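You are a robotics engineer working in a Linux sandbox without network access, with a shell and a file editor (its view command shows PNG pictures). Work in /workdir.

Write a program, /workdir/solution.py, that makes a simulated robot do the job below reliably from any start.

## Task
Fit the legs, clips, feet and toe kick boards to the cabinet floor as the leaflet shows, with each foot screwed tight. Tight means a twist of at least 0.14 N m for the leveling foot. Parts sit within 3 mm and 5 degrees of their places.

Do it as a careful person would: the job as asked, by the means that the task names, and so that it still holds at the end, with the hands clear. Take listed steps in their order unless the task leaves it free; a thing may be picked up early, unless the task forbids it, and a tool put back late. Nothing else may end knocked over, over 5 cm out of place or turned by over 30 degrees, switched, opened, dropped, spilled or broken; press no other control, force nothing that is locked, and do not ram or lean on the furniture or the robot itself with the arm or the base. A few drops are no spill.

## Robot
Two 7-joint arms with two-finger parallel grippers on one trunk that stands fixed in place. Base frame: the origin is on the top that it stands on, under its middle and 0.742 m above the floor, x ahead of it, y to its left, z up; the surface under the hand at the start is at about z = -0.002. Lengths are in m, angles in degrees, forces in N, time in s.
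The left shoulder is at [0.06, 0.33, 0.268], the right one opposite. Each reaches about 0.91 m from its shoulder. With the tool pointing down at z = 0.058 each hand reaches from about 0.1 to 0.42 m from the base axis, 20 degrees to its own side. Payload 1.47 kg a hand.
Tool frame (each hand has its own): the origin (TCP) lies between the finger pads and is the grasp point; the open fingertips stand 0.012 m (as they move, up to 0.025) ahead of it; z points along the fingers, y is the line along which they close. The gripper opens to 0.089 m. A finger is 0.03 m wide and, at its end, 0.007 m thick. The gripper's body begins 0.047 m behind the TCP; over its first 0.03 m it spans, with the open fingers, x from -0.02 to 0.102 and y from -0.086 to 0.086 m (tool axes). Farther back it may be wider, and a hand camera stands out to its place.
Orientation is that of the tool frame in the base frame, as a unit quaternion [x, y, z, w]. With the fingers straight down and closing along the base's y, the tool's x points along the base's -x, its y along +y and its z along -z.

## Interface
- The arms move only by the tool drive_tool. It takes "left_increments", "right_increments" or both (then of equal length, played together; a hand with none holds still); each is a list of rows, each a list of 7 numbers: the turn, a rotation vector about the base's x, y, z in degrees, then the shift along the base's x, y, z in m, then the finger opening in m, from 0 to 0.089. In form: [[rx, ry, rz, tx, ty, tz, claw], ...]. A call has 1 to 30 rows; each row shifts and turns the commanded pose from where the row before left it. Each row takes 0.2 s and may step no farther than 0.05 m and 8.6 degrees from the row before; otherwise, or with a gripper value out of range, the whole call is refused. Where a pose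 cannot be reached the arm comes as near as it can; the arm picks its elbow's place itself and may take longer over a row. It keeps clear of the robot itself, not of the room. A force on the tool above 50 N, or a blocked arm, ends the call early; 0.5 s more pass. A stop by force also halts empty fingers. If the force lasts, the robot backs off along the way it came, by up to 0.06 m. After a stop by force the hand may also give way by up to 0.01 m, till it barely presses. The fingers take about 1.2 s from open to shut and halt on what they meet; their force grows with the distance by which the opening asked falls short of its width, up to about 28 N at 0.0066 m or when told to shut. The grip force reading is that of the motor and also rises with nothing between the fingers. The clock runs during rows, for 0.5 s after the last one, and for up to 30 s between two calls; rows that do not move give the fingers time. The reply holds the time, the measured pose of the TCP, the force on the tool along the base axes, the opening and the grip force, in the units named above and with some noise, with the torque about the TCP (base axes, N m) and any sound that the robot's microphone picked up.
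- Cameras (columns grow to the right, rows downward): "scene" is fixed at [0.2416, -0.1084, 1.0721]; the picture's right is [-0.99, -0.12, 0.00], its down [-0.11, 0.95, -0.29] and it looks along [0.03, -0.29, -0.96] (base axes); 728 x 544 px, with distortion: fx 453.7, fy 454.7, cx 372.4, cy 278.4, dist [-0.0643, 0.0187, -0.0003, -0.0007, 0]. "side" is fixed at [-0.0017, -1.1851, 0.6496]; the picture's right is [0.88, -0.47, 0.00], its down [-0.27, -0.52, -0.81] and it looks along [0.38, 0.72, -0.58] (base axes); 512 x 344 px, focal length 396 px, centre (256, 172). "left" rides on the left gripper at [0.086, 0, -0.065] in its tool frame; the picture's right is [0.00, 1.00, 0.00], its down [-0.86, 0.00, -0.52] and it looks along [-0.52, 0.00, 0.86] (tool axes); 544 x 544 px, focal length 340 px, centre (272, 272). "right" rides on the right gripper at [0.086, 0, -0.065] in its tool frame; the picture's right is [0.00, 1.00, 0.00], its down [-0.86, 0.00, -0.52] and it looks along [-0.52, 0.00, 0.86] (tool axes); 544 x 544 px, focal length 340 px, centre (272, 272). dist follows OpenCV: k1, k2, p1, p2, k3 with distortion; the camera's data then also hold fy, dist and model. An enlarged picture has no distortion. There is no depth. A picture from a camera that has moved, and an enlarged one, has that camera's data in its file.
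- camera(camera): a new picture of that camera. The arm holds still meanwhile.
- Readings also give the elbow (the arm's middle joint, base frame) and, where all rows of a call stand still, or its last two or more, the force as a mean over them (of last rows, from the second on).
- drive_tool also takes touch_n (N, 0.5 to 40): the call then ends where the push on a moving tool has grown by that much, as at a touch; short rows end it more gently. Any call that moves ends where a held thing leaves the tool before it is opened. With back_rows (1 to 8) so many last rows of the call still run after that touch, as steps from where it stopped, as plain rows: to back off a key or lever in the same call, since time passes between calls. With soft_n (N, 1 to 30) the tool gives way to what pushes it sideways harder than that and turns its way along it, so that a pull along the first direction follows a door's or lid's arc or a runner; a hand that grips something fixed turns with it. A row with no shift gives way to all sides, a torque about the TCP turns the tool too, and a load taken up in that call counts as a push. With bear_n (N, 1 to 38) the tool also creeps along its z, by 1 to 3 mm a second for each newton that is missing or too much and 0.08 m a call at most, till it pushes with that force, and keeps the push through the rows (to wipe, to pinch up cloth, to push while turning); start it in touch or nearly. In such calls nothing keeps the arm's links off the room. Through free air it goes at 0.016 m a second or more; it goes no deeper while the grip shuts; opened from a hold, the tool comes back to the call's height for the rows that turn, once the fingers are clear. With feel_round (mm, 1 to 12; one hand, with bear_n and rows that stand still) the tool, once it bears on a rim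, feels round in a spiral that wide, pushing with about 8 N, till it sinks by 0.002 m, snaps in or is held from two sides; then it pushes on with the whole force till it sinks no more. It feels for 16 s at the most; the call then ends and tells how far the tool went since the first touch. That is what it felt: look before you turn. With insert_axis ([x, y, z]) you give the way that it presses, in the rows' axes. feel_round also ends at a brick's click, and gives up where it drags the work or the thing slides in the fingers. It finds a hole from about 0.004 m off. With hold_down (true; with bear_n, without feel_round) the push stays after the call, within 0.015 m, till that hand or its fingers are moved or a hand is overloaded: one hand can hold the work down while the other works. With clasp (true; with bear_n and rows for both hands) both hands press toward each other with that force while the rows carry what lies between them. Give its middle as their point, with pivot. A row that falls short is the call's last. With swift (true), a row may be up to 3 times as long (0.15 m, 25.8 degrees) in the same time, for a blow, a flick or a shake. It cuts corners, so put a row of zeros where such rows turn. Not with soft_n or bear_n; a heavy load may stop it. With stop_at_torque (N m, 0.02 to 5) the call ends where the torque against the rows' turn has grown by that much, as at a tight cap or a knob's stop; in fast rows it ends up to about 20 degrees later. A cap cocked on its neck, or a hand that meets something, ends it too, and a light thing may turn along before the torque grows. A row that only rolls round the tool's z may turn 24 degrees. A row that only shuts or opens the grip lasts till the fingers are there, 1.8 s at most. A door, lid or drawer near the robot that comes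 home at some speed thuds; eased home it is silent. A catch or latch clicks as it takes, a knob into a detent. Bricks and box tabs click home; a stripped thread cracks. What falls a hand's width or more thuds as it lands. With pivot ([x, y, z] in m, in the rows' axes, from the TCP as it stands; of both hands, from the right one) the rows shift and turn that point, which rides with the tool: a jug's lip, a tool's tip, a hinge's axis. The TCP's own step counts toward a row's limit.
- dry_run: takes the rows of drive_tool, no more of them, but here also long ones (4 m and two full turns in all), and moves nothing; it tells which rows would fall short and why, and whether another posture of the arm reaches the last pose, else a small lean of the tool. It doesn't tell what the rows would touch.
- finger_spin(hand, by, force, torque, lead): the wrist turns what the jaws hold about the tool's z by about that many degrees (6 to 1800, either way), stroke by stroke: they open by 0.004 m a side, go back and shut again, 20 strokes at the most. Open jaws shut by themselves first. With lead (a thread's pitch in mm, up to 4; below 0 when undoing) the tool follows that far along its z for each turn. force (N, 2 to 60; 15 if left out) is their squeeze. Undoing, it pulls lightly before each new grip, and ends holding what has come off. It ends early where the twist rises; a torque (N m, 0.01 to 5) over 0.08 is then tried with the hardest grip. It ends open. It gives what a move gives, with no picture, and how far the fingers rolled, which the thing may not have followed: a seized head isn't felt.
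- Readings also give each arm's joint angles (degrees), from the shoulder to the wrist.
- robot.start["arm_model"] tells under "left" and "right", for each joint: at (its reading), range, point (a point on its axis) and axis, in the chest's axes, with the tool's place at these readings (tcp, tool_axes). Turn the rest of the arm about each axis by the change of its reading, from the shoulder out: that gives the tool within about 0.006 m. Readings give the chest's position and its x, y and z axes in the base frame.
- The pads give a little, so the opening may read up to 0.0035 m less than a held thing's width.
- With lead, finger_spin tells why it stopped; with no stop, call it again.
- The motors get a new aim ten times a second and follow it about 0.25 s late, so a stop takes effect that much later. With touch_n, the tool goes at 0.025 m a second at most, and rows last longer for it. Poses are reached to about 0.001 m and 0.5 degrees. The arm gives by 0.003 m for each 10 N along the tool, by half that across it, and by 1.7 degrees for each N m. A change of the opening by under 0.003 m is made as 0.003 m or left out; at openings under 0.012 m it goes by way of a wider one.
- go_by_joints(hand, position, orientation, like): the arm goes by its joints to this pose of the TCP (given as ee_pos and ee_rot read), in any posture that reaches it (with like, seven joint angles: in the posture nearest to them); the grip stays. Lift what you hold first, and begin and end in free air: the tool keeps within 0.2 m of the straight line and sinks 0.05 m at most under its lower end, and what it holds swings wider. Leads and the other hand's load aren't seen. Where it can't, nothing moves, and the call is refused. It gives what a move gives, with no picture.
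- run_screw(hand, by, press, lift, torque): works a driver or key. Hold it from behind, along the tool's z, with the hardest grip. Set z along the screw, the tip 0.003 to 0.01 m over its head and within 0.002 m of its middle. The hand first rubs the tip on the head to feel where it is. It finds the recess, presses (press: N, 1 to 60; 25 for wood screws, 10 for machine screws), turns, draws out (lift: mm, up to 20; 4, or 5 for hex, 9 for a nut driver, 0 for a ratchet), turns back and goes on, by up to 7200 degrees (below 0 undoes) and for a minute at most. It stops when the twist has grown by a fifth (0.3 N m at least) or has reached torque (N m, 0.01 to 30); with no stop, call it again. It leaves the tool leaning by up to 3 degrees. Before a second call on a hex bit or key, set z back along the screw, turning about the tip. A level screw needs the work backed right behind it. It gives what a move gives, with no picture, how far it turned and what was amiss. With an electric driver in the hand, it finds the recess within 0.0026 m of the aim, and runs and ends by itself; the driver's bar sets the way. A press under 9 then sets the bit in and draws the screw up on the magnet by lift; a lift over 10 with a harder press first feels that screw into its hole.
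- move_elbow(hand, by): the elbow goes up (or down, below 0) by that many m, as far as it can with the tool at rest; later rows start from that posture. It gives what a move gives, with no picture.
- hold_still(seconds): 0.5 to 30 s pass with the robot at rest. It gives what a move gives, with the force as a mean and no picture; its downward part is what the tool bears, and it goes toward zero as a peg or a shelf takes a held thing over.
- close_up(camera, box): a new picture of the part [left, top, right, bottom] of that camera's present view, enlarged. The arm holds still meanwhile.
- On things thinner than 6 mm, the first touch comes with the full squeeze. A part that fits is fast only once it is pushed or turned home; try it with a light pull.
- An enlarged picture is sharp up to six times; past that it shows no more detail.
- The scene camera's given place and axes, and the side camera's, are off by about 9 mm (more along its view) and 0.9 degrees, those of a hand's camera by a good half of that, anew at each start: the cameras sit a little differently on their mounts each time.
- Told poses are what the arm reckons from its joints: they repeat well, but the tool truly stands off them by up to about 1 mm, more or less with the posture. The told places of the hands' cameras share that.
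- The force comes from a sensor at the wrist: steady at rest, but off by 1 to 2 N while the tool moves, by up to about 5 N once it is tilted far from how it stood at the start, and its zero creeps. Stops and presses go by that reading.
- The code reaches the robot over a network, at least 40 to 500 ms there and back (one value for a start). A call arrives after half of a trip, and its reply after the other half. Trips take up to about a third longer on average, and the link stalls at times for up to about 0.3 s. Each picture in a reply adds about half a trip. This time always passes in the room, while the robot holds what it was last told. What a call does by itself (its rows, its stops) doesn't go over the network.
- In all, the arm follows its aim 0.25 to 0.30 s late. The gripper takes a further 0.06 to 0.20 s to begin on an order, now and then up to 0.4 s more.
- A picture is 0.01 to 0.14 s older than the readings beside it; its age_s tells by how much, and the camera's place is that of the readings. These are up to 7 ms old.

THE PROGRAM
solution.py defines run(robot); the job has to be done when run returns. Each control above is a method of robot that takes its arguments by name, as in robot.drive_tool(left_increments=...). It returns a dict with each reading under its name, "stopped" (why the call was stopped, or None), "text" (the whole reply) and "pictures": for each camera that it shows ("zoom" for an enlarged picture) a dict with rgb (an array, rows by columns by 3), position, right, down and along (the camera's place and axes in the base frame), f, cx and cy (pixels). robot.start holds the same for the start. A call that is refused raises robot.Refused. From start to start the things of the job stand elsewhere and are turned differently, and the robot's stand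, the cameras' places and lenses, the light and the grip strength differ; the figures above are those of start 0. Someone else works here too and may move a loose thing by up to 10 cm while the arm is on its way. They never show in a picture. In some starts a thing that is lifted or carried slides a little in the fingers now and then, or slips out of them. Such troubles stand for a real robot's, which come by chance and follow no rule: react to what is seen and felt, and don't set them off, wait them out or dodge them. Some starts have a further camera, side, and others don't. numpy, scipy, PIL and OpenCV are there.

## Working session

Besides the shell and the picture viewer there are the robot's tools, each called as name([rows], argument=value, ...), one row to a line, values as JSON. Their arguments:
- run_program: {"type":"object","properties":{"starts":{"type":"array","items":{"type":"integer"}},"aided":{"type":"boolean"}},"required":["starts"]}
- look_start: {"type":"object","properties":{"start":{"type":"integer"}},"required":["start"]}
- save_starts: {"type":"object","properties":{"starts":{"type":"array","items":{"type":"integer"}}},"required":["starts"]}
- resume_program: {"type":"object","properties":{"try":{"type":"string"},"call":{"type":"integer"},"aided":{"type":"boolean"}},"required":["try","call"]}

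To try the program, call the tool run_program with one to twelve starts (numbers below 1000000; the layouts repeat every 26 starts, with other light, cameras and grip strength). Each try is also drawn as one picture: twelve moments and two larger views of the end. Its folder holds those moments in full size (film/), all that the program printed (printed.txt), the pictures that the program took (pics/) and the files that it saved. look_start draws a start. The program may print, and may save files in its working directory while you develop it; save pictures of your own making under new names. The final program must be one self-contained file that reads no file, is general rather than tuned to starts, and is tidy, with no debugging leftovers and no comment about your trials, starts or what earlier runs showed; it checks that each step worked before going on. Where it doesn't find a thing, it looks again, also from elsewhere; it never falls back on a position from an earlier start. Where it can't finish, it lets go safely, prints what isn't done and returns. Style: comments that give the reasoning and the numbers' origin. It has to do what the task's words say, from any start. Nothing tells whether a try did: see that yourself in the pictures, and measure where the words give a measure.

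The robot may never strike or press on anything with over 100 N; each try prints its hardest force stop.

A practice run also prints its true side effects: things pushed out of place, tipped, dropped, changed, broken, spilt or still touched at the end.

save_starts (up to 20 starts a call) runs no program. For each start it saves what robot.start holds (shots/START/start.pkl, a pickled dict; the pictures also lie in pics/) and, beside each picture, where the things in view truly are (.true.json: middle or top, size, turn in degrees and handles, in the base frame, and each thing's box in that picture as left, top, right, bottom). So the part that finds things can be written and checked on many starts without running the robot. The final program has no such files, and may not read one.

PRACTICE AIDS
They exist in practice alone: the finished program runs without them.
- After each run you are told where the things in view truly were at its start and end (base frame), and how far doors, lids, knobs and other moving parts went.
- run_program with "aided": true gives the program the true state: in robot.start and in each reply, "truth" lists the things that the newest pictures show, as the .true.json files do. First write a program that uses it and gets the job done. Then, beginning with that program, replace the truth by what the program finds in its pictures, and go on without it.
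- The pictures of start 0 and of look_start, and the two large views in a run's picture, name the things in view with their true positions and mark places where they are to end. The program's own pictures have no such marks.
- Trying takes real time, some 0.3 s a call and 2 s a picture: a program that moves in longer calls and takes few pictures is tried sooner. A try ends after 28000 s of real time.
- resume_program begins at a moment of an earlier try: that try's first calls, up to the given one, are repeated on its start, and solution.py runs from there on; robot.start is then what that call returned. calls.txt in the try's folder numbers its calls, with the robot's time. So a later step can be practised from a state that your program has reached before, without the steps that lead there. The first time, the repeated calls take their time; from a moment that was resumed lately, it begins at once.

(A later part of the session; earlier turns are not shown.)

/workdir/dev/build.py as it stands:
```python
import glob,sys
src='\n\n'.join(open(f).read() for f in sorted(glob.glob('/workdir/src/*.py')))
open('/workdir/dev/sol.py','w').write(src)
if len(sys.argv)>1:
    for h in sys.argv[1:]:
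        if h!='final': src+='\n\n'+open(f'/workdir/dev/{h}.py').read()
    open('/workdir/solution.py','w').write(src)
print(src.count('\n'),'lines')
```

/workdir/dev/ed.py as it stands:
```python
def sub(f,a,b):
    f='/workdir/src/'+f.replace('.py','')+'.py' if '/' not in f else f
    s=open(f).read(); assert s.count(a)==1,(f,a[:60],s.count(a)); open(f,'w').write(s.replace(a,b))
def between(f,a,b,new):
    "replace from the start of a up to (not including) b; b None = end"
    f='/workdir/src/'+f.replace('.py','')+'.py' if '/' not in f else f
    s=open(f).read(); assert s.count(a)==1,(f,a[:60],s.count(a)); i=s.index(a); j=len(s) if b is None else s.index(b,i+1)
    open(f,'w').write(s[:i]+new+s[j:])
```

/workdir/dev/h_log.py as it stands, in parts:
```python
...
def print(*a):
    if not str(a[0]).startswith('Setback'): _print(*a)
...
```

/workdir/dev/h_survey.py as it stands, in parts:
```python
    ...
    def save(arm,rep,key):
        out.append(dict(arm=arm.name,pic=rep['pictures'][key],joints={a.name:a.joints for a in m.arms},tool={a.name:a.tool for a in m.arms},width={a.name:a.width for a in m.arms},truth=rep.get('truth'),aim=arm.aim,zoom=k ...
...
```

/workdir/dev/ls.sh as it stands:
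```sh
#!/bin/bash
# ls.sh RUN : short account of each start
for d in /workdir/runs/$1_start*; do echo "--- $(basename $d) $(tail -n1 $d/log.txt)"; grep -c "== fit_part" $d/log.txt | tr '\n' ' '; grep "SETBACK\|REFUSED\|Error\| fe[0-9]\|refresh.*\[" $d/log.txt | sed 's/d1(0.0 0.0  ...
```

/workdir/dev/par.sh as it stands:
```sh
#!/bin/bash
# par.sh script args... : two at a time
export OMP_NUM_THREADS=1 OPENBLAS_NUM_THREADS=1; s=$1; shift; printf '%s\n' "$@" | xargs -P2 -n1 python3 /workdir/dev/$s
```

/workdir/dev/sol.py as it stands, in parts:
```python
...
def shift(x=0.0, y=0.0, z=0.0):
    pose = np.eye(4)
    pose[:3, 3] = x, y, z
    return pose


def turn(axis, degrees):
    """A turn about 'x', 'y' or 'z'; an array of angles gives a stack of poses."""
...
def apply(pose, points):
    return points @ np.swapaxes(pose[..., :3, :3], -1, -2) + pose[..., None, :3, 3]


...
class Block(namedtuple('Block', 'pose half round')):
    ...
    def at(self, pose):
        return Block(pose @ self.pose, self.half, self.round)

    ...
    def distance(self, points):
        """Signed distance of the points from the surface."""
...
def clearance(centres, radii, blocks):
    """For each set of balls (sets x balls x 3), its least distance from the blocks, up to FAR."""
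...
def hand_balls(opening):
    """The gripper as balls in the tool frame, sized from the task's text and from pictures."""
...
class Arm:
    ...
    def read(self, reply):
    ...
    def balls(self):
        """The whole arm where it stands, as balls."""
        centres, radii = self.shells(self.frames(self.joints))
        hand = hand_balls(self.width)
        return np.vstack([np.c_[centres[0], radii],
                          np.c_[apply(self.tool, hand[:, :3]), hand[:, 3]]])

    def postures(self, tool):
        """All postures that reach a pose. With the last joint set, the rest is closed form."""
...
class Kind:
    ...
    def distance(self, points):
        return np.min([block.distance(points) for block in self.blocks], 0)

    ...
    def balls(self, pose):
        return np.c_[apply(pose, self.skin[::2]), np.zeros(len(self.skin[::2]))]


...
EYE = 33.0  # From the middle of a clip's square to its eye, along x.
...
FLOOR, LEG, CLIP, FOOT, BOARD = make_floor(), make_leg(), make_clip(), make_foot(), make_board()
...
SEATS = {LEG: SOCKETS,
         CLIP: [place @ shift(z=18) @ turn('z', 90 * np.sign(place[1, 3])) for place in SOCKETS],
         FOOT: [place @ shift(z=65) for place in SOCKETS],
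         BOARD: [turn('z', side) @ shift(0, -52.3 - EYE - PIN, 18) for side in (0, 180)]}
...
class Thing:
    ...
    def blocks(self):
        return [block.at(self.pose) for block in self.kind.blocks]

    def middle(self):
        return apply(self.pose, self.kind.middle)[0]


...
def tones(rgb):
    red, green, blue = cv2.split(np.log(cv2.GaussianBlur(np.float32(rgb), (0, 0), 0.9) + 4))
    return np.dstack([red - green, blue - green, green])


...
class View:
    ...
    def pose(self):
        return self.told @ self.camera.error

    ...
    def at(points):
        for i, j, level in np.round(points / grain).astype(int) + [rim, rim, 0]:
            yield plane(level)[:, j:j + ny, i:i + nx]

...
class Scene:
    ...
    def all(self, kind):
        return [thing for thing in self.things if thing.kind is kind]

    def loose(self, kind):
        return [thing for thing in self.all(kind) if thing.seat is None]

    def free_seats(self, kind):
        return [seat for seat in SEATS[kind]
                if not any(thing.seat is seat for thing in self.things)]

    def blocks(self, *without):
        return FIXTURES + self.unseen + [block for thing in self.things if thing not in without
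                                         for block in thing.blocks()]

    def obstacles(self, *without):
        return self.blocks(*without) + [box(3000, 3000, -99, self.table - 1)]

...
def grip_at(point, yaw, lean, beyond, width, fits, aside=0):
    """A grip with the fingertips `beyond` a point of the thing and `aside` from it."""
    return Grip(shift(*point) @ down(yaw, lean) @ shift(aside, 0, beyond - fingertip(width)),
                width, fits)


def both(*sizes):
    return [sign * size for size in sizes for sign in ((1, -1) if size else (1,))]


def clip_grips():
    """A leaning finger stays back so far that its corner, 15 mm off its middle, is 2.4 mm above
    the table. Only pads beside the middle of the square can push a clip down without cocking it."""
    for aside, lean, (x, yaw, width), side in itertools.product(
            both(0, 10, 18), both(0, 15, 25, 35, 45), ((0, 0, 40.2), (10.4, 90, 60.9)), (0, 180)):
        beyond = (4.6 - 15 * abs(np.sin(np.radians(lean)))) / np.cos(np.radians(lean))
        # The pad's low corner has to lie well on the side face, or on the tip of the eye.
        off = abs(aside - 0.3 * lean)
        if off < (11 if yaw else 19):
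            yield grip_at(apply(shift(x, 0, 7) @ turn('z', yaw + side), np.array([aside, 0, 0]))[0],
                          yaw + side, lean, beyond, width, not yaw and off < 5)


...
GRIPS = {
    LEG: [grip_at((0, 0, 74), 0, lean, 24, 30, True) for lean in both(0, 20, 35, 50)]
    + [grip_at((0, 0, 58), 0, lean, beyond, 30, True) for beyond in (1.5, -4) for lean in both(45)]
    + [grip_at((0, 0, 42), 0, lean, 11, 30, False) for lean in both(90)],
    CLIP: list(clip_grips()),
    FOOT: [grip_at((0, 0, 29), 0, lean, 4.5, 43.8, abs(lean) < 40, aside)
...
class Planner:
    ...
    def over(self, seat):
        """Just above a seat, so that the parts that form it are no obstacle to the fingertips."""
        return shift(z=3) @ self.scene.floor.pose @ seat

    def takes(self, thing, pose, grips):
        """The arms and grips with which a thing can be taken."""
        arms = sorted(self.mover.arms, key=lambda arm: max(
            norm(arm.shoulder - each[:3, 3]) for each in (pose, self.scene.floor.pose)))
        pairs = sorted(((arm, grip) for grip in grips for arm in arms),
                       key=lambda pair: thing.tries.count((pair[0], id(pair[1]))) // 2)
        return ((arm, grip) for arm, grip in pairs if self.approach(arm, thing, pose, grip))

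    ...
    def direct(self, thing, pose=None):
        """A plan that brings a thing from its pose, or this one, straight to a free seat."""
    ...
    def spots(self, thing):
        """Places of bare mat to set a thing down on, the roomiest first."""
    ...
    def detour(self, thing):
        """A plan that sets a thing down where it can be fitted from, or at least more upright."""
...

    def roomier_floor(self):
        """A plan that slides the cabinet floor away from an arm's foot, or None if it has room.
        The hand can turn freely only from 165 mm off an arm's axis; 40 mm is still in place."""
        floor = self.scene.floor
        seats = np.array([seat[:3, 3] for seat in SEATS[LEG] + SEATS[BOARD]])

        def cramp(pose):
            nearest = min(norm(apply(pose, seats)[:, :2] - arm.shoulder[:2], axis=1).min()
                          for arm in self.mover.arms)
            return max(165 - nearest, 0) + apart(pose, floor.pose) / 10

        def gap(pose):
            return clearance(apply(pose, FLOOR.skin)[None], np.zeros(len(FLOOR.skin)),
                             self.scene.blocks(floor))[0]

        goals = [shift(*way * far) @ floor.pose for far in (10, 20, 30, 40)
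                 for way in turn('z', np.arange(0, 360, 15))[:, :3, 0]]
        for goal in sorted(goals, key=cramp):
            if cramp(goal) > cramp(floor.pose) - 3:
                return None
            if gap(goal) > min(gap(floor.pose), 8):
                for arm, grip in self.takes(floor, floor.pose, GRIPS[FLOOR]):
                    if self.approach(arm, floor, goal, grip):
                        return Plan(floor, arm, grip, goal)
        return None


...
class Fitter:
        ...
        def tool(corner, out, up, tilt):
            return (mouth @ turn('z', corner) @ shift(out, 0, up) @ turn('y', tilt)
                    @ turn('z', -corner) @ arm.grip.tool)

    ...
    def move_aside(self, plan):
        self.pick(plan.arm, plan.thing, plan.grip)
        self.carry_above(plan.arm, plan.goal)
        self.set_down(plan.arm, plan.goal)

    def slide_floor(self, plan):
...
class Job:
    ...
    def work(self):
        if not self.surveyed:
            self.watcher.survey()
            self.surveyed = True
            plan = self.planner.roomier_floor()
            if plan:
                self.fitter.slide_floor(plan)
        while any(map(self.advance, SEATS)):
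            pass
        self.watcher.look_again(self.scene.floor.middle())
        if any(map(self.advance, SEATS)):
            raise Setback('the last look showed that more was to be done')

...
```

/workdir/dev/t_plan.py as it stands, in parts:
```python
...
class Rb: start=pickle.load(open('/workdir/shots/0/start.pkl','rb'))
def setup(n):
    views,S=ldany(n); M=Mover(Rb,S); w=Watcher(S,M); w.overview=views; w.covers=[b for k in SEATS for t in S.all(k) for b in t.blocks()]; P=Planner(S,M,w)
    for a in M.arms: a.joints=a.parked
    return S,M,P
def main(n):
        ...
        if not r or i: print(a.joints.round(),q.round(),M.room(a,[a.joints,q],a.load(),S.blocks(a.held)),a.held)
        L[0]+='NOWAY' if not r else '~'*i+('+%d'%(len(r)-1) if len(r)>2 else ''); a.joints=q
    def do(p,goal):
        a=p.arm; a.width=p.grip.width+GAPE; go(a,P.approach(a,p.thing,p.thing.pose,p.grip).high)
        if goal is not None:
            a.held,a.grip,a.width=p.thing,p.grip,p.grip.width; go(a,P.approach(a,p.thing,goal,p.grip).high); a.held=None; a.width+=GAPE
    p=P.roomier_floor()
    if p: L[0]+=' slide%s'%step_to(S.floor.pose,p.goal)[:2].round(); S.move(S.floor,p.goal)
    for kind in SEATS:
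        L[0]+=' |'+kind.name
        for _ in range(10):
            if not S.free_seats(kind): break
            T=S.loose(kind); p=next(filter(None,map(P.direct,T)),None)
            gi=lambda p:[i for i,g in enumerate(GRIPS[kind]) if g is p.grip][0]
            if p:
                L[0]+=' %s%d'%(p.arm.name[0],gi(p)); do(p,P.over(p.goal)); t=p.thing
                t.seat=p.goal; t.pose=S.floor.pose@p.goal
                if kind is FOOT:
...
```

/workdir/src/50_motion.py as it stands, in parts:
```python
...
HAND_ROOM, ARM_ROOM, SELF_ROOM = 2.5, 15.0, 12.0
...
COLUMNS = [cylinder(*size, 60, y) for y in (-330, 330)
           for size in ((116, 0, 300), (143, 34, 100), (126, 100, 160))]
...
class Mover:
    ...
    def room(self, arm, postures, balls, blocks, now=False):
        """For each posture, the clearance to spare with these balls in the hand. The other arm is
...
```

View /workdir/v/a.jpg

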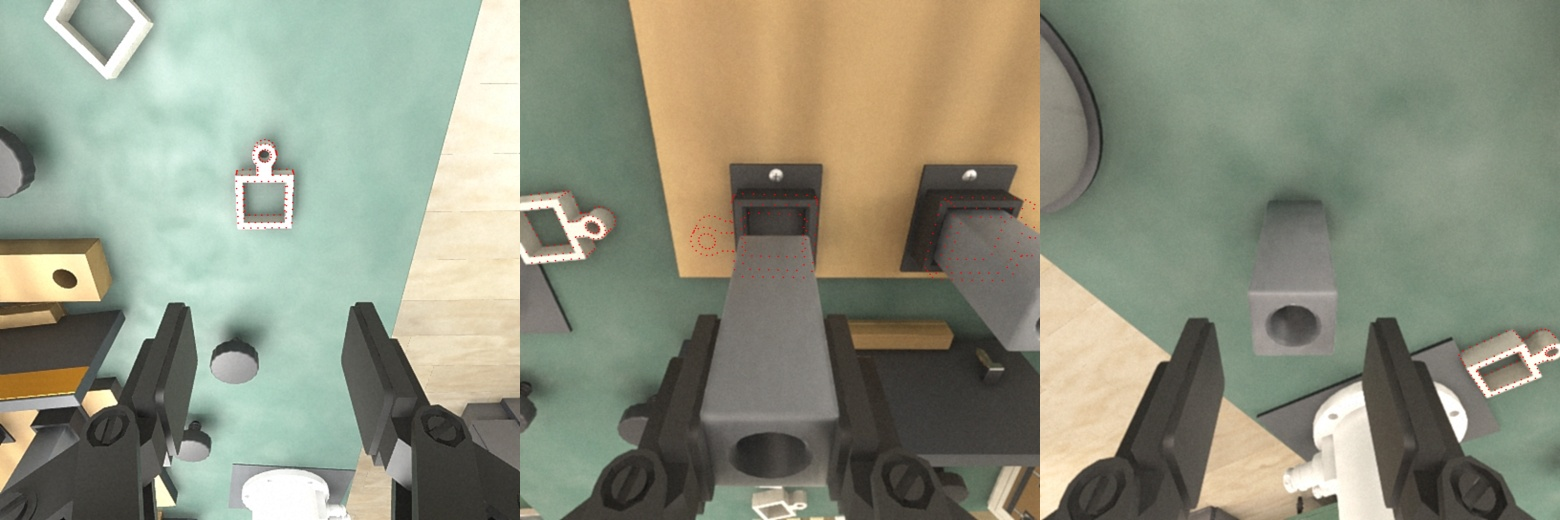

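```bash
cd /workdir && cat > dev/t_stuck.py <<'E'
import sys; sys.path.insert(0,'/workdir/dev')
from t_plan import *
S,M,P=setup(sys.argv[1]); x,y=map(int,sys.argv[2:4])
t=min(S.things,key=lambda t:norm(t.middle()[:2]-[x,y])); k=t.kind
for kk in SEATS:
    for o in S.loose(kk):
        if o is not t: o.seat=S.free_seats(kk)[-1]; o.pose=S.floor.pose@o.seat
    if kk is k: break
R=[]
for i,g in enumerate(GRIPS[k]):
    for sp in np.arange(0,360,360/k.spins):
        T=t.pose@turn('z',sp)@g.tool; b=g.balls(); c=apply(T[None],b[:,:3])
        if abs(T[2,1])>.14 or T[2,2]>-.5: continue
        a1=clearance(c,b[:,3],COLUMNS)[0]-SELF_ROOM; a2=clearance(c,b[:,3],S.blocks(t))[0]-HAND_ROOM
        rr=[max(M.room(a,p,b,S.obstacles(t))) if len(p:=a.postures(T)) else -99 for a in M.arms] if min(a1,a2)>-15 else [-99,-99]
        R.append((max(rr),i,sp,a1,a2,rr))
for r in sorted(R,reverse=True)[:6]: g=GRIPS[k][r[1]]; print('g%d spin %d col %.1f blocks %.1f'%r[1:5],np.round(r[5],1),'fits',g.fits,'w',g.width,g.tool[:3,3],g.tool[:3,2])
print([(a.name,[i for i,q in enumerate(GRIPS[k]) if q is g]) for a,g in P.takes(t,t.pose,GRIPS[k])])
print([s[:2,3].tolist() for s in itertools.islice(P.spots(t),14)]); print(P.direct(t) is not None,P.detour(t) is not None)
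E
python3 dev/t_stuck.py 021_start3 171 -301
```

```text
g21 spin 0 col -9.7 blocks -0.9 [-9.7 -9.7] fits False w 40.2 [16.38 -0.   30.39] [-0.57  0.   -0.82]
g8 spin 0 col 2.0 blocks -14.8 [-99.  -14.8] fits True w 40.2 [ 5.93  0.   29.14] [-0.26 -0.   -0.97]
g62 spin 0 col -7.7 blocks -4.9 [-99.  -20.2] fits False w 40.2 [-4.07  0.   29.14] [-0.26 -0.   -0.97]
g93 spin 0 col -0.1 blocks -5.6 [-20.7 -20.7] fits True w 40.2 [ 4.74 -0.   29.74] [-0.71  0.   -0.71]
g53 spin 0 col 7.8 blocks -8.1 [-26.8 -26.8] fits True w 40.2 [12.74 -0.   29.74] [-0.71  0.   -0.71]
g80 spin 0 col -12.5 blocks -9.2 [-99. -59.] fits False w 40.2 [18.    0.   26.06] [ 0. -0. -1.]
[]
[[310.0, 180.0], [250.0, 160.0], [140.0, -110.0], [330.0, -670.0], [130.0, -620.0], [270.0, -680.0], [190.0, -670.0], [120.0, -680.0], [160.0, 110.0], [370.0, 160.0], [80.0, -580.0], [80.0, -120.0], [180.0, -170.0], [390.0, -680.0]]
False False
```

```bash
cd /workdir && cat > /tmp/e.py <<'E'
from ed import *
sub('40_vision','''    return np.dstack([red - green, blue - green, green])''','''    # Near the top of the scale (log 259 = 5.55) things are brighter than they read.
    return np.dstack([red - green, blue - green, green + 2 * np.maximum(green - 5.4, 0)])''')
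sub('70_grips','''    for aside, lean, (x, yaw, width), side in itertools.product(
            both(0, 10, 18), both(0, 15, 25, 35, 45), ((0, 0, 40.2), (10.4, 90, 60.9)), (0, 180)):''','''    spans = (0, 0, 40.2), (10.4, 90, 60.9), (EYE, 0, 15.6)  # Across, lengthwise, and by the eye.
    for (x, yaw, width), aside, lean, side in itertools.product(
            spans, both(0, 10, 18), both(0, 15, 25, 35, 45), (0, 180)):''')
sub('70_grips','''        if off < (11 if yaw else 19):
            yield grip_at(apply(shift(x, 0, 7) @ turn('z', yaw + side), np.array([aside, 0, 0]))[0],
                          yaw + side, lean, beyond, width, not yaw and off < 5)''','''        point = apply(shift(x, 0, 7) @ turn('z', yaw + side), np.array([aside, 0, 0]))[0]
        grip = grip_at(point, yaw + side, lean, beyond, width, not x and off < 5)
        balls = hand_balls(width)
        if (off < (12 if x else 19)
                and (CLIP.distance(apply(grip.tool, balls[:, :3])) > balls[:, 3] - 1).all()):
            yield grip''')
sub('70_grips','''    def roomier_floor(self):''','''    def hemmed_in(self, thing):
        """Whether a part could no longer be taken once the legs stand in their sockets."""
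        unseen = self.scene.unseen
        self.scene.unseen = unseen + [block.at(self.over(seat)) for kind in (LEG, CLIP, FOOT)
                                      for seat in SEATS[kind] for block in kind.blocks]
        free = any(self.takes(thing, thing.pose, GRIPS[thing.kind]))
        self.scene.unseen = unseen
        return not free

    def roomier_floor(self):''')
sub('90_job','''                self.fitter.slide_floor(plan)
''','''                self.fitter.slide_floor(plan)
        if self.scene.free_seats(LEG):
            later = self.scene.loose(CLIP) + self.scene.loose(FOOT)
            for plan in filter(None, map(self.planner.detour, filter(self.planner.hemmed_in, later))):
                self.fitter.move_aside(plan)
''')
sub('/workdir/dev/t_plan.py','''    for kind in SEATS:
        L[0]''','''    for p in filter(None,map(P.detour,filter(P.hemmed_in,S.loose(CLIP)+S.loose(FOOT)))):
        L[0]+=' early %s %s%d(%d,%d)'%(p.thing.kind.name,p.arm.name[0],[i for i,g in enumerate(GRIPS[p.thing.kind]) if g is p.grip][0],*p.goal[:2,3]); do(p,p.goal); p.thing.pose=p.goal
    for kind in SEATS:
        L[0]''')
E
PYTHONPATH=dev python3 /tmp/e.py && python3 dev/build.py h_log && python3 dev/t_stuck.py 021_start3 171 -301 && dev/par.sh t_plan.py 021_start3 021_start5 && python3 - <<'E'
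import sys; sys.path.insert(0,'/workdir/dev')
from vt import *
print([(i,round(g.tool[0,3]),round(np.degrees(np.arcsin(g.tool[0,2])))) for i,g in enumerate(GRIPS[CLIP]) if g.width<20][::2], len(GRIPS[CLIP]))
E
```

```text
1944 lines
g11 spin 0 col -9.7 blocks -0.9 [-9.7 -9.7] fits False w 40.2 [16.38 -0.   30.39] [-0.57  0.   -0.82]
g112 spin 0 col -2.5 blocks -14.0 [-14. -14.] fits False w 15.6 [44.24 -0.   31.1 ] [-0.42  0.   -0.91]
g4 spin 0 col 2.0 blocks -14.8 [-99.  -14.8] fits True w 40.2 [ 5.93  0.   29.14] [-0.26 -0.   -0.97]
g36 spin 0 col -7.7 blocks -4.9 [-99.  -20.2] fits False w 40.2 [-4.07  0.   29.14] [-0.26 -0.   -0.97]
g55 spin 0 col -0.1 blocks -5.6 [-20.7 -20.7] fits True w 40.2 [ 4.74 -0.   29.74] [-0.71  0.   -0.71]
g31 spin 0 col 7.8 blocks -8.1 [-26.8 -26.8] fits True w 40.2 [12.74 -0.   29.74] [-0.71  0.   -0.71]
[]
[[310.0, 180.0], [250.0, 160.0], [140.0, -110.0], [330.0, -670.0], [130.0, -620.0], [270.0, -680.0], [190.0, -670.0], [120.0, -680.0], [160.0, 110.0], [370.0, 160.0], [80.0, -580.0], [80.0, -120.0], [180.0, -170.0], [390.0, -680.0]]
False False
021_start5 11s  |leg r0 r0 r1 r0 |clip r0 r0 r1 r0 |foot r0(r320) r0(r320) r0(r320) r0(r320) |board r0 r0
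021_start3 15s  early clip r119(210,119) |leg r0 r0 r0 r0 |clip r0 r0 r0 r1 |foot r0(r320) r2(r320) r0(r210) r0(r320) |board r0 r0
[(112, 44, -25), (114, 50, -35), (116, 43, 0), (118, 32, 25), (120, 46, -45), (122, 37, 15), (124, 40, -35), (126, 40, 25), (128, 28, 45), (130, 40, 25), (132, 38, -45)] 134
```

run_program(starts=[0,3,8,5], aided=true)

```text
start 0: the program ran to its end; ended at 349 s after 210 calls; force stops 0; side effects: none; picture: runs/022_start0/film.png
truly, at the start (base frame, m): cabinet floor middle [0.32, -0.337, 0.018], turned -90.0 degrees; cabinet leg middle [0.086, -0.201, 0.041], turned 29.0 degrees; toe kick clip middle [0.363, -0.825, 0.005], turned -104.0 degrees; cabinet leg middle [0.314, -0.07, 0.041], turned -90.0 degrees; toe kick clip middle [0.144, -0.527, 0.005], turned 143.0 degrees; cabinet leg middle [0.297, 0.017, 0.041], turned 16.0 degrees; toe kick clip middle [0.259, -0.791, 0.005], turned -30.0 degrees; cabinet leg middle [0.156, -0.091, 0.041], turned 37.0 degrees; toe kick clip middle [0.454, -0.785, 0.005], turned -35.0 degrees; toe kick board middle [0.328, -0.154, 0.048], turned -176.0 degrees; toe kick board middle [0.339, -0.53, 0.048], turned 3.0 degrees; leveling foot middle [0.197, -0.609, 0.02], turned -153.0 degrees; leveling foot middle [0.105, -0.663, 0.016], turned 11.0 degrees; leveling foot middle [0.233, -0.709, 0.016], turned -85.0 degrees; leveling foot middle [0.366, -0.72, 0.016], turned -25.0 degrees; leaflet middle [0.588, -0.132, 0.131], turned 91.0 degrees
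truly, at the end (base frame, m): cabinet floor middle [0.327, -0.335, 0.018], turned -90.0 degrees; cabinet leg middle [0.38, -0.425, 0.062], turned -89.0 degrees; toe kick clip middle [0.363, -0.825, 0.005], turned -104.0 degrees; cabinet leg middle [0.379, -0.245, 0.062], turned -90.0 degrees; toe kick clip middle [0.144, -0.527, 0.005], turned 143.0 degrees; cabinet leg middle [0.304, -0.084, 0.013], turned -76.0 degrees; toe kick clip middle [0.259, -0.791, 0.005], turned -30.0 degrees; cabinet leg middle [0.275, -0.425, 0.062], turned 1.0 degrees; toe kick clip middle [0.454, -0.785, 0.005], turned -35.0 degrees; toe kick board middle [0.328, -0.154, 0.048], turned -176.0 degrees; toe kick board middle [0.339, -0.53, 0.048], turned 3.0 degrees; leveling foot middle [0.197, -0.609, 0.02], turned -153.0 degrees; leveling foot middle [0.105, -0.663, 0.016], turned 11.0 degrees; leveling foot middle [0.233, -0.709, 0.016], turned -85.0 degrees; leveling foot middle [0.366, -0.72, 0.016], turned -25.0 degrees
Not fitted: leg (1 of them), clip (4 of them), foot (4 of them), board (2 of them).

start 3: the program ran to its end; ended at 269 s after 171 calls; force stops 0; side effects: none; picture: runs/022_start3/film.png
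truly, at the start (base frame, m): cabinet floor middle [0.359, -0.209, 0.017], turned -91.0 degrees; cabinet leg middle [0.18, -0.141, 0.04], turned -175.0 degrees; toe kick clip middle [0.192, -0.62, 0.004], turned 81.0 degrees; cabinet leg middle [0.093, -0.131, 0.04], turned -32.0 degrees; toe kick clip middle [0.171, -0.301, 0.004], turned 94.0 degrees; cabinet leg middle [0.314, 0.187, 0.04], turned 39.0 degrees; toe kick clip middle [0.301, -0.672, 0.004], turned 111.0 degrees; cabinet leg middle [0.086, 0.098, 0.04], turned 170.0 degrees; toe kick clip middle [0.275, -0.596, 0.004], turned -99.0 degrees; toe kick board middle [0.314, 0.017, 0.047], turned -165.0 degrees; toe kick board middle [0.359, -0.404, 0.047], turned -2.0 degrees; leveling foot middle [0.076, -0.458, 0.015], turned -165.0 degrees; leveling foot middle [0.47, -0.598, 0.015], turned -12.0 degrees; leveling foot middle [0.189, -0.479, 0.015], turned 92.0 degrees; leveling foot middle [0.473, -0.496, 0.02], turned -83.0 degrees; leaflet middle [0.589, 0.001, 0.13], turned 93.0 degrees
truly, at the end (base frame, m): cabinet floor middle [0.359, -0.209, 0.017], turned -91.0 degrees; cabinet leg middle [0.18, -0.141, 0.04], turned -175.0 degrees; toe kick clip middle [0.192, -0.62, 0.004], turned 81.0 degrees; cabinet leg middle [0.093, -0.131, 0.04], turned -32.0 degrees; toe kick clip middle [0.313, 0.102, 0.004], turned 177.0 degrees; cabinet leg middle [0.315, 0.188, 0.04], turned 39.0 degrees; toe kick clip middle [0.301, -0.672, 0.004], turned 111.0 degrees; cabinet leg middle [0.086, 0.098, 0.04], turned 170.0 degrees; toe kick clip middle [0.275, -0.596, 0.004], turned -99.0 degrees; toe kick board middle [0.314, 0.017, 0.047], turned -165.0 degrees; toe kick board middle [0.359, -0.404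, 0.047], turned -2.0 degrees; leveling foot middle [0.076, -0.458, 0.015], turned -165.0 degrees; leveling foot middle [0.47, -0.598, 0.015], turned -12.0 degrees; leveling foot middle [0.189, -0.479, 0.015], turned 92.0 degrees; leveling foot middle [0.473, -0.496, 0.02], turned -83.0 degrees
Not fitted: leg (4 of them), clip (4 of them), foot (4 of them), board (2 of them).

start 8: the program ran to its end; ended at 1950 s after 938 calls; force stops 0; side effects: none; picture: runs/022_start8/film.png
truly, at the start (base frame, m): cabinet floor middle [0.358, -0.407, 0.019], turned -77.0 degrees; cabinet leg middle [0.125, -0.394, 0.042], turned -139.0 degrees; toe kick clip middle [0.139, -0.787, 0.006], turned 6.0 degrees; cabinet leg middle [0.107, -0.206, 0.042], turned -82.0 degrees; toe kick clip middle [0.379, -0.799, 0.006], turned 0.0 degrees; cabinet leg middle [0.347, -0.088, 0.042], turned 130.0 degrees; toe kick clip middle [0.235, -0.881, 0.006], turned -40.0 degrees; cabinet leg middle [0.17, -0.095, 0.042], turned -162.0 degrees; toe kick clip middle [0.456, -0.83, 0.006], turned -139.0 degrees; toe kick board middle [0.318, -0.229, 0.049], turned -178.0 degrees; toe kick board middle [0.38, -0.616, 0.049], turned 14.0 degrees; leveling foot middle [0.15, -0.624, 0.017], turned -169.0 degrees; leveling foot middle [0.191, -0.482, 0.017], turned -91.0 degrees; leveling foot middle [0.312, -0.792, 0.017], turned -161.0 degrees; leveling foot middle [0.502, -0.68, 0.022], turned -84.0 degrees; short black tile middle [0.287, 0.26, 0.004], turned -81.0 degrees
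truly, at the end (base frame, m): cabinet floor middle [0.358, -0.41, 0.019], turned -77.0 degrees; cabinet leg middle [0.429, -0.485, 0.063], turned -168.0 degrees; toe kick clip middle [0.439, -0.483, 0.046], turned 102.0 degrees; cabinet leg middle [0.388, -0.31, 0.063], turned -78.0 degrees; toe kick clip middle [0.399, -0.308, 0.045], turned 102.0 degrees; cabinet leg middle [0.328, -0.509, 0.063], turned -167.0 degrees; toe kick clip middle [0.318, -0.512, 0.045], turned -77.0 degrees; cabinet leg middle [0.287, -0.334, 0.063], turned -77.0 degrees; toe kick clip middle [0.277, -0.336, 0.045], turned -77.0 degrees; toe kick board middle [0.267, -0.43, 0.062], turned -77.0 degrees; toe kick board middle [0.45, -0.388, 0.062], turned 103.0 degrees; leveling foot middle [0.328, -0.509, 0.102], turned -162.0 degrees; leveling foot middle [0.429, -0.485, 0.102], turned 32.0 degrees; leveling foot middle [0.287, -0.334, 0.102], turned -152.0 degrees; leveling foot middle [0.388, -0.31, 0.102], turned -60.0 degrees
Not fitted: clip (3 of them).

start 5: the program ran to its end; ended at 383 s after 210 calls; force stops 0; side effects: none; picture: runs/022_start5/film.png
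truly, at the start (base frame, m): cabinet floor middle [0.348, -0.359, 0.017], turned -85.0 degrees; cabinet leg middle [0.415, -0.079, 0.04], turned -79.0 degrees; toe kick clip middle [0.194, -0.788, 0.004], turned -110.0 degrees; cabinet leg middle [0.216, 0.037, 0.04], turned 48.0 degrees; toe kick clip middle [0.086, -0.717, 0.004], turned -174.0 degrees; cabinet leg middle [0.139, -0.219, 0.04], turned 20.0 degrees; toe kick clip middle [0.13, -0.498, 0.004], turned -178.0 degrees; cabinet leg middle [0.359, -0.042, 0.04], turned 42.0 degrees; toe kick clip middle [0.448, -0.788, 0.004], turned 26.0 degrees; toe kick board middle [0.194, -0.066, 0.042], turned 1.0 degrees; toe kick board middle [0.34, -0.55, 0.047], turned 11.0 degrees; leveling foot middle [0.277, -0.742, 0.015], turned 106.0 degrees; leveling foot middle [0.343, -0.737, 0.015], turned -84.0 degrees; leveling foot middle [0.397, -0.66, 0.02], turned -89.0 degrees; leveling foot middle [0.469, -0.658, 0.02], turned -89.0 degrees; leaflet middle [0.584, -0.136, 0.13], turned 92.0 degrees
truly, at the end (base frame, m): cabinet floor middle [0.348, -0.359, 0.017], turned -84.0 degrees; cabinet leg middle [0.305, -0.453, 0.061], turned 5.0 degrees; toe kick clip middle [0.194, -0.788, 0.004], turned -110.0 degrees; cabinet leg middle [0.409, -0.377, 0.03], turned -36.0 degrees; toe kick clip middle [0.086, -0.717, 0.004], turned -174.0 degrees; cabinet leg middle [0.392, -0.264, 0.061], turned -175.0 degrees; toe kick clip middle [0.13, -0.498, 0.004], turned -178.0 degrees; cabinet leg middle [0.409, -0.444, 0.061], turned 95.0 degrees; toe kick clip middle [0.448, -0.788, 0.004], turned 26.0 degrees; toe kick board middle [0.194, -0.066, 0.042], turned 1.0 degrees; toe kick board middle [0.34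, -0.55, 0.047], turned 11.0 degrees; leveling foot middle [0.277, -0.742, 0.015], turned 106.0 degrees; leveling foot middle [0.343, -0.737, 0.015], turned -84.0 degrees; leveling foot middle [0.397, -0.66, 0.02], turned -89.0 degrees; leveling foot middle [0.469, -0.658, 0.02], turned -89.0 degrees
Not fitted: leg (1 of them), clip (4 of them), foot (4 of them), board (2 of them).
```

```bash
cd /workdir; N=14 dev/ls.sh 022
```

```text
--- 022_start0  210  349.2 end real 415 cpu 52
4  171  301.1 !! SETBACK a leg slipped out of the fingers
 184  316.9   refresh 4 views; gone new leg[262.7 -95.4 13.2|-109.4 t90.0]
 184  316.9 !! SETBACK no leg can be found and reached
 196  331.3 !! SETBACK no leg can be found and reached
 208  344.4 !! SETBACK no leg can be found and reached
Not fitted: leg (1 of them), clip (4 of them), foot (4 of them), board (2 of them).
--- 022_start3  171  268.5 end real 340 cpu 62
0  108  191.7 REFUSED go_by_joints it found no way there; nothing moved from 54.5 -41.1 -43.2 154.6 -13.6 92.7 -153.4 to 66.6 1.8 -23.1 112.7 -9.8 95.7 
 108  191.7 !! SETBACK go_by_joints was refused: it found no way there; nothing moved
 111  199.9 REFUSED go_by_joints it found no way there; nothing moved from 65.7 30.7 -18.5 53.0 4.1 82.9 141.9 to 78.7 44.6 -2.9 70.7 -6.0 98.8 166.8 
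 111  199.9 !! SETBACK go_by_joints was refused: it found no way there; nothing moved
 113  201.6 REFUSED go_by_joints it found no way there; nothing moved from 75.4 33.3 -10.3 61.5 -0.6 96.6 158.6 to 78.7 44.6 -2.9 70.7 -6.0 98.8 166.8
 113  201.6 !! SETBACK go_by_joints was refused: it found no way there; nothing moved
 115  203.1 REFUSED go_by_joints it found no way there; nothing moved from 74.3 41.8 -6.9 68.4 -8.3 97.0 161.9 to 78.7 44.6 -2.9 70.7 -6.0 98.8 166.8 
 115  203.1 !! SETBACK go_by_joints was refused: it found no way there; nothing moved
 117  204.5 REFUSED go_by_joints it found no way there; nothing moved from 73.9 44.2 -5.9 69.0 -5.5 101.0 162.2 to 78.7 44.6 -2.9 70.7 -6.0 98.8 166.8
 117  204.5 !! SETBACK go_by_joints was refused: it found no way there; nothing moved
 118  204.5 REFUSED go_by_joints it found no way there; nothing moved from 73.9 44.2 -5.9 69.0 -5.5 101.0 162.2 to 76.5 46.1 -3.9 69.2 -4.6 107.0 162.
 118  204.5 !! SETBACK go_by_joints was refused: it found no way there; nothing moved
 118  204.5 !! SETBACK the right arm has no clear way
 120  206.6 REFUSED go_by_joints it found no way there; nothing moved from 74.0 42.5 -6.2 64.7 -5.7 107.0 161.4 to 78.7 44.6 -2.9 70.7 -6.0 98.8 166.8
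Not fitted: leg (4 of them), clip (4 of them), foot (4 of them), board (2 of them).
--- 022_start5  210  382.9 end real 443 cpu 53
4   97  185.9 !! SETBACK a leg slipped out of the fingers
 110  201.6   refresh 4 views; gone new leg[369.6 -362.2 30.7|-171.9 t90.0]
 172  329.2 !! SETBACK no leg can be found and reached
 184  344.1 !! SETBACK no leg can be found and reached
 196  360.8 !! SETBACK no leg can be found and reached
 208  377.5 !! SETBACK no leg can be found and reached
Not fitted: leg (1 of them), clip (4 of them), foot (4 of them), board (2 of them).
--- 022_start8  938 1949.6 end real 2060 cpu 180
14  240  510.3 REFUSED go_by_joints it found no way there; nothing moved from -18.2 53.1 -58.1 69.6 43.7 79.3 157.1 to -25.3 -56.0 20.4 159.9 17.4 75.0 1
 240  510.3 !! SETBACK go_by_joints was refused: it found no way there; nothing moved
 557 1243.7   refresh 4 views; gone clip[428.1 -485.1 40.4|13.3 t0.0] clip[387.4 -310.4 40.1|12.9 t0.0] new
 610 1333.4 !! SETBACK no clip can be found and reached
 675 1455.0 !! SETBACK no clip can be found and reached
 687 1485.8   refresh 4 views; gone clip[286.8 -334.7 40.1|-167.5 t0.0] new
 740 1572.4 !! SETBACK no clip can be found and reached
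 805 1691.0 !! SETBACK no clip can be found and reached
 870 1808.8 !! SETBACK no clip can be found and reached
 935 1926.8 !! SETBACK no clip can be found and reached
Not fitted: clip (3 of them).
```

```bash
cd /workdir && rm -f v/a.jpg; python3 -c "
from PIL import Image
im=Image.open('runs/022_start8/film.png').convert('RGB'); print(im.size); w,h=im.size; im.crop((0,int(h*.58),w,h)).save('v/a.jpg')"; grep -A60 "== fit_part right board" runs/022_start8/log.txt | head -75 | cut -c6-150 | sed 's/    r / /; s/STOP stopped in/S/; s/(right hand).*//' | grep -v " go  "
```

```text
(1280, 1000)
1137.6 == fit_part right board[381.0 -623.1 5.4|13.5 t0.7] g0 [0.0 -101.3 18.0|0.0 t0.0]
1140.0 d1(0.0 0.0 0.0 0.0)  [286.7 -333.1 285.0|8.0 t0.6] F 0.3 0.9 0.7 T-0.02 w27.6 
1144.1   confirm board True m0.51 step 0.2 0.4 0.0 0.0 0.0 0.1 true-est 0.6 -0.8 -1.4 tilt 0
1150.3 d20(-0.1 0.1 -0.5 -99.9) to5 [381.1 -622.2 131.0|13.7 t1.0] F 0.6 0.8 0.8 T0.01 w27.6 
1150.3   confirm board True m0.51 step 0.2 -0.7 0.0 0.0 0.0 -0.0 true-est 0.4 -0.1 -1.4 tilt 0
1153.5 d9(-0.1 0.1 -0.2 -40.0) to5 [381.0 -622.9 91.1|13.6 t0.4] F 0.6 0.9 0.6 T0.00 w27.6 
1155.0 d1(0.0 0.0 0.0 0.0)  [381.1 -622.9 91.3|13.6 t0.4] F 0.5 1.2 1.2 T0.03 w12.0 
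1157.5 d8(0.0 0.0 0.0 140.0)  [380.9 -622.3 231.6|13.6 t0.4] F 0.8 0.8 -1.4 T-0.01 w12.0 
1161.0   hold m0.62 slid 3.6 step 0.4 0.3 1.0 1.0 true-est -0.3 -0.9 -0.7 tilt 1
1161.0   confirm cabinet floor True m0.40 step -0.3 0.2 0.0 -0.0 0.0 -0.0 true-est 1.0 -0.5 -0.8 tilt 0
1166.9 d21(0.1 -0.9 0.8 -100.4) to5 [455.6 -386.7 145.8|103.1 t1.2] F 0.5 0.7 -1.4 T0.00 w12.0 
1166.9   hold m0.62 slid 0.0 step 0.0 -0.0 0.0 -0.0 true-est -0.2 -0.4 -0.2 tilt 1
1166.9   confirm cabinet floor True m0.32 step 0.3 -0.3 0.0 -0.0 -0.0 0.2 true-est 0.7 -0.2 -0.8 tilt 0
1166.9 == set_in right [455.9 -386.5 18.3|103.3 t0.0]
1169.8 d6(0.2 -0.1 0.5 -21.9) to5 [455.5 -386.5 124.5|103.6 t1.0] F 0.5 0.7 -1.5 T-0.01 w12.0 
1174.3 d18(-0.3 0.0 0.3 -17.6) to8 [455.9 -385.9 106.6|103.1 t1.0] F 0.6 0.3 0.2 T0.02 w12.0 
1176.4 d6(0.2 -0.4 -0.3 -16.4) to26 [457.6 -386.3 100.8|103.2 t1.4] F -5.2 2.4 20.6 T0.01 w12.0 
1177.9 d3(0.0 0.0 0.0 8.4)  [457.0 -386.8 100.7|103.2 t1.6] F 1.6 1.9 3.3 T-0.01 w12.0 
1179.8 d1(0.0 0.0 0.0 0.0)  [456.7 -386.7 100.7|103.2 t1.4] F 0.7 1.0 0.3 T-0.01 w27.6 
1181.9 d6(0.0 0.0 0.0 146.2)  [455.0 -386.1 245.4|103.2 t1.2] F 0.4 0.7 0.4 T0.00 w27.6 
1181.9   confirm cabinet floor True m0.71 step -0.1 0.4 0.0 -0.0 0.0 -0.1 true-est 0.8 -0.6 -0.8 tilt 0
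1181.9   confirm board True m0.45 step 0.5 0.0 0.1 -0.0 0.0 -0.2 true-est 0.8 -0.1 -1.4 tilt 0
1181.9 == fit_part right board[316.5 -220.9 5.3|-177.7 t0.6] g0 [0.0 101.3 18.0|180.0 t0.0]
1186.2   confirm board True m0.56 step -0.1 -0.5 -0.0 -0.0 0.0 -0.0 true-est 1.3 0.0 -1.2 tilt 0
1191.8 d21(0.1 0.2 -0.4 -100.9) to5 [316.4 -221.5 130.4|-177.8 t0.7] F 0.6 0.2 0.7 T0.00 w27.6 
1191.8   confirm board True m0.60 step 0.1 0.6 -0.0 -0.0 -0.0 -0.1 true-est 1.2 -0.5 -1.2 tilt 0
1195.1 d9(-0.0 0.1 -0.1 -39.6) to5 [316.6 -221.9 90.2|-177.6 t0.3] F 0.7 0.5 0.3 T0.00 w27.6 
1196.8 d1(0.0 0.0 0.0 0.0)  [316.6 -222.0 90.2|-177.6 t0.3] F -0.7 0.8 2.4 T0.01 w12.0 
1199.3 d8(0.0 0.0 0.0 140.0)  [316.4 -222.3 230.8|-177.6 t0.3] F 0.3 0.8 -1.9 T0.01 w12.0 
1205.5   hold m0.59 slid 0.4 step -0.0 0.4 0.0 -0.0 true-est 0.7 0.2 -0.3 tilt 0
1205.5   confirm cabinet floor True m0.36 step 0.2 -0.0 -0.0 -0.0 0.0 -0.0 true-est 0.6 -0.5 -0.8 tilt 0
1211.3 d21(-0.2 0.5 0.3 -101.0) to5 [258.5 -432.8 145.9|-77.2 t0.1] F 0.3 0.7 -1.1 T0.00 w12.0 
1211.3   hold m0.58 slid 1.1 step -0.6 0.4 0.2 0.2 true-est 0.3 -0.1 -0.1 tilt 0
1211.3   confirm cabinet floor True m0.34 step 0.1 0.2 0.0 0.0 -0.0 0.1 true-est 0.5 -0.8 -0.8 tilt 0
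1211.3 == set_in right [258.9 -432.4 18.3|-76.8 t0.0]
1214.3 d6(0.5 1.2 -0.2 -22.8) to5 [259.9 -432.7 123.1|-76.8 t0.3] F 0.3 0.6 -1.4 T0.00 w12.0 
1218.5 d17(-0.0 -0.2 -0.3 -17.0) to8 [259.6 -432.7 106.1|-76.7 t0.5] F 0.3 0.8 -1.3 T-0.01 w12.0 
1220.5 d6(-0.1 0.1 -0.3 -16.7) to26 [262.2 -434.2 98.7|-76.7 t0.1] F -5.7 4.1 20.5 T-0.01 w12.0 
1222.0 d3(0.0 0.0 0.0 8.3)  [260.2 -433.1 98.3|-76.7 t0.3] F 0.6 0.2 1.2 T0.03 w12.0 
1223.5 d1(0.0 0.0 0.0 0.0)  [260.2 -433.0 98.2|-76.7 t0.3] F 0.2 0.6 0.8 T0.01 w27.6 
1225.5 d6(0.0 0.0 0.0 148.7)  [259.2 -433.5 246.7|-76.7 t0.3] F 0.2 0.6 1.2 T0.01 w27.6 
1225.5   confirm cabinet floor True m0.82 step -0.1 -0.4 -0.0 -0.0 0.0 -0.0 true-est 0.6 -0.4 -0.8 tilt 0
1225.5   confirm board True m0.49 step 0.2 0.1 0.4 0.0 0.0 0.3 true-est 0.9 0.9 -1.8 tilt 0
1243.7   confirm cabinet floor True m0.76 step -0.4 0.3 -0.0 0.0 0.0 -0.0 true-est 1.0 -0.6 -0.8 tilt 0
1243.7   confirm board True m0.59 step 0.1 0.1 0.2 0.0 -0.0 0.2 true-est 0.8 -0.2 -1.6 tilt 0
1243.7   confirm board True m0.57 step 0.0 0.4 -0.5 -0.0 0.0 -0.3 true-est 1.3 0.3 -1.3 tilt 0
1243.7   confirm board stand True m0.73 step -0.6 -0.5 0.0 -0.0 -0.0 0.1 true-est -63.2 400.8 -0.8 tilt 0
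1243.7   confirm board stand True m0.70 step -0.6 0.3 -0.0 0.0 0.0 -0.1 true-est 1.1 -0.6 -0.8 tilt 0
1243.7   confirm foot holder True m0.89 step -0.6 -0.7 0.0 -0.0 -0.0 0.1 
1243.7   confirm clip False m0.05 step 0.0 0.0 0.0 0.0 0.0 0.0 true-est 0.8 -0.3 -1.4 tilt 0
1243.7   confirm clip True m0.20 step 0.0 0.0 0.0 0.0 0.0 0.0 true-est 1.5 -0.7 -1.5 tilt 0
1243.7   confirm clip False m0.06 step 0.0 0.0 0.0 0.0 0.0 0.0 true-est 1.5 0.1 -2.1 tilt 0
1243.7   confirm clip True m0.35 step 0.7 -0.5 0.7 0.0 0.0 0.0 true-est 0.9 0.1 -1.8 tilt 0
1243.7   confirm foot True m0.66 step -0.2 -0.0 -0.5 -0.0 -0.0 -0.0 true-est 0.7 0.1 -1.1 tilt 0
1243.7   confirm foot True m0.66 step 0.5 -0.2 -0.1 0.0 0.0 0.0 true-est 0.8 0.1 -1.2 tilt 0
1243.7   confirm foot True m0.65 step -0.0 -0.2 -0.3 -0.0 0.0 -0.0 true-est 0.6 -0.1 -1.2 tilt 0
1243.7   confirm foot True m0.66 step 0.3 -0.1 -0.2 0.0 0.0 0.0 true-est 1.0 -0.4 -0.9 tilt 0
1243.7   confirm clip False m0.06 step 0.0 0.0 0.0 0.0 0.0 0.0 true-est 0.5 -0.3 -0.3 tilt 0
1243.7   confirm clip False m0.07 step 0.0 0.0 0.0 0.0 0.0 0.0 true-est 1.4 -0.5 -1.3 tilt 0
1243.7   refresh 4 views; gone clip[428.1 -485.1 40.4|13.3 t0.0] clip[387.4 -310.4 40.1|12.9 t0.0] new
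```

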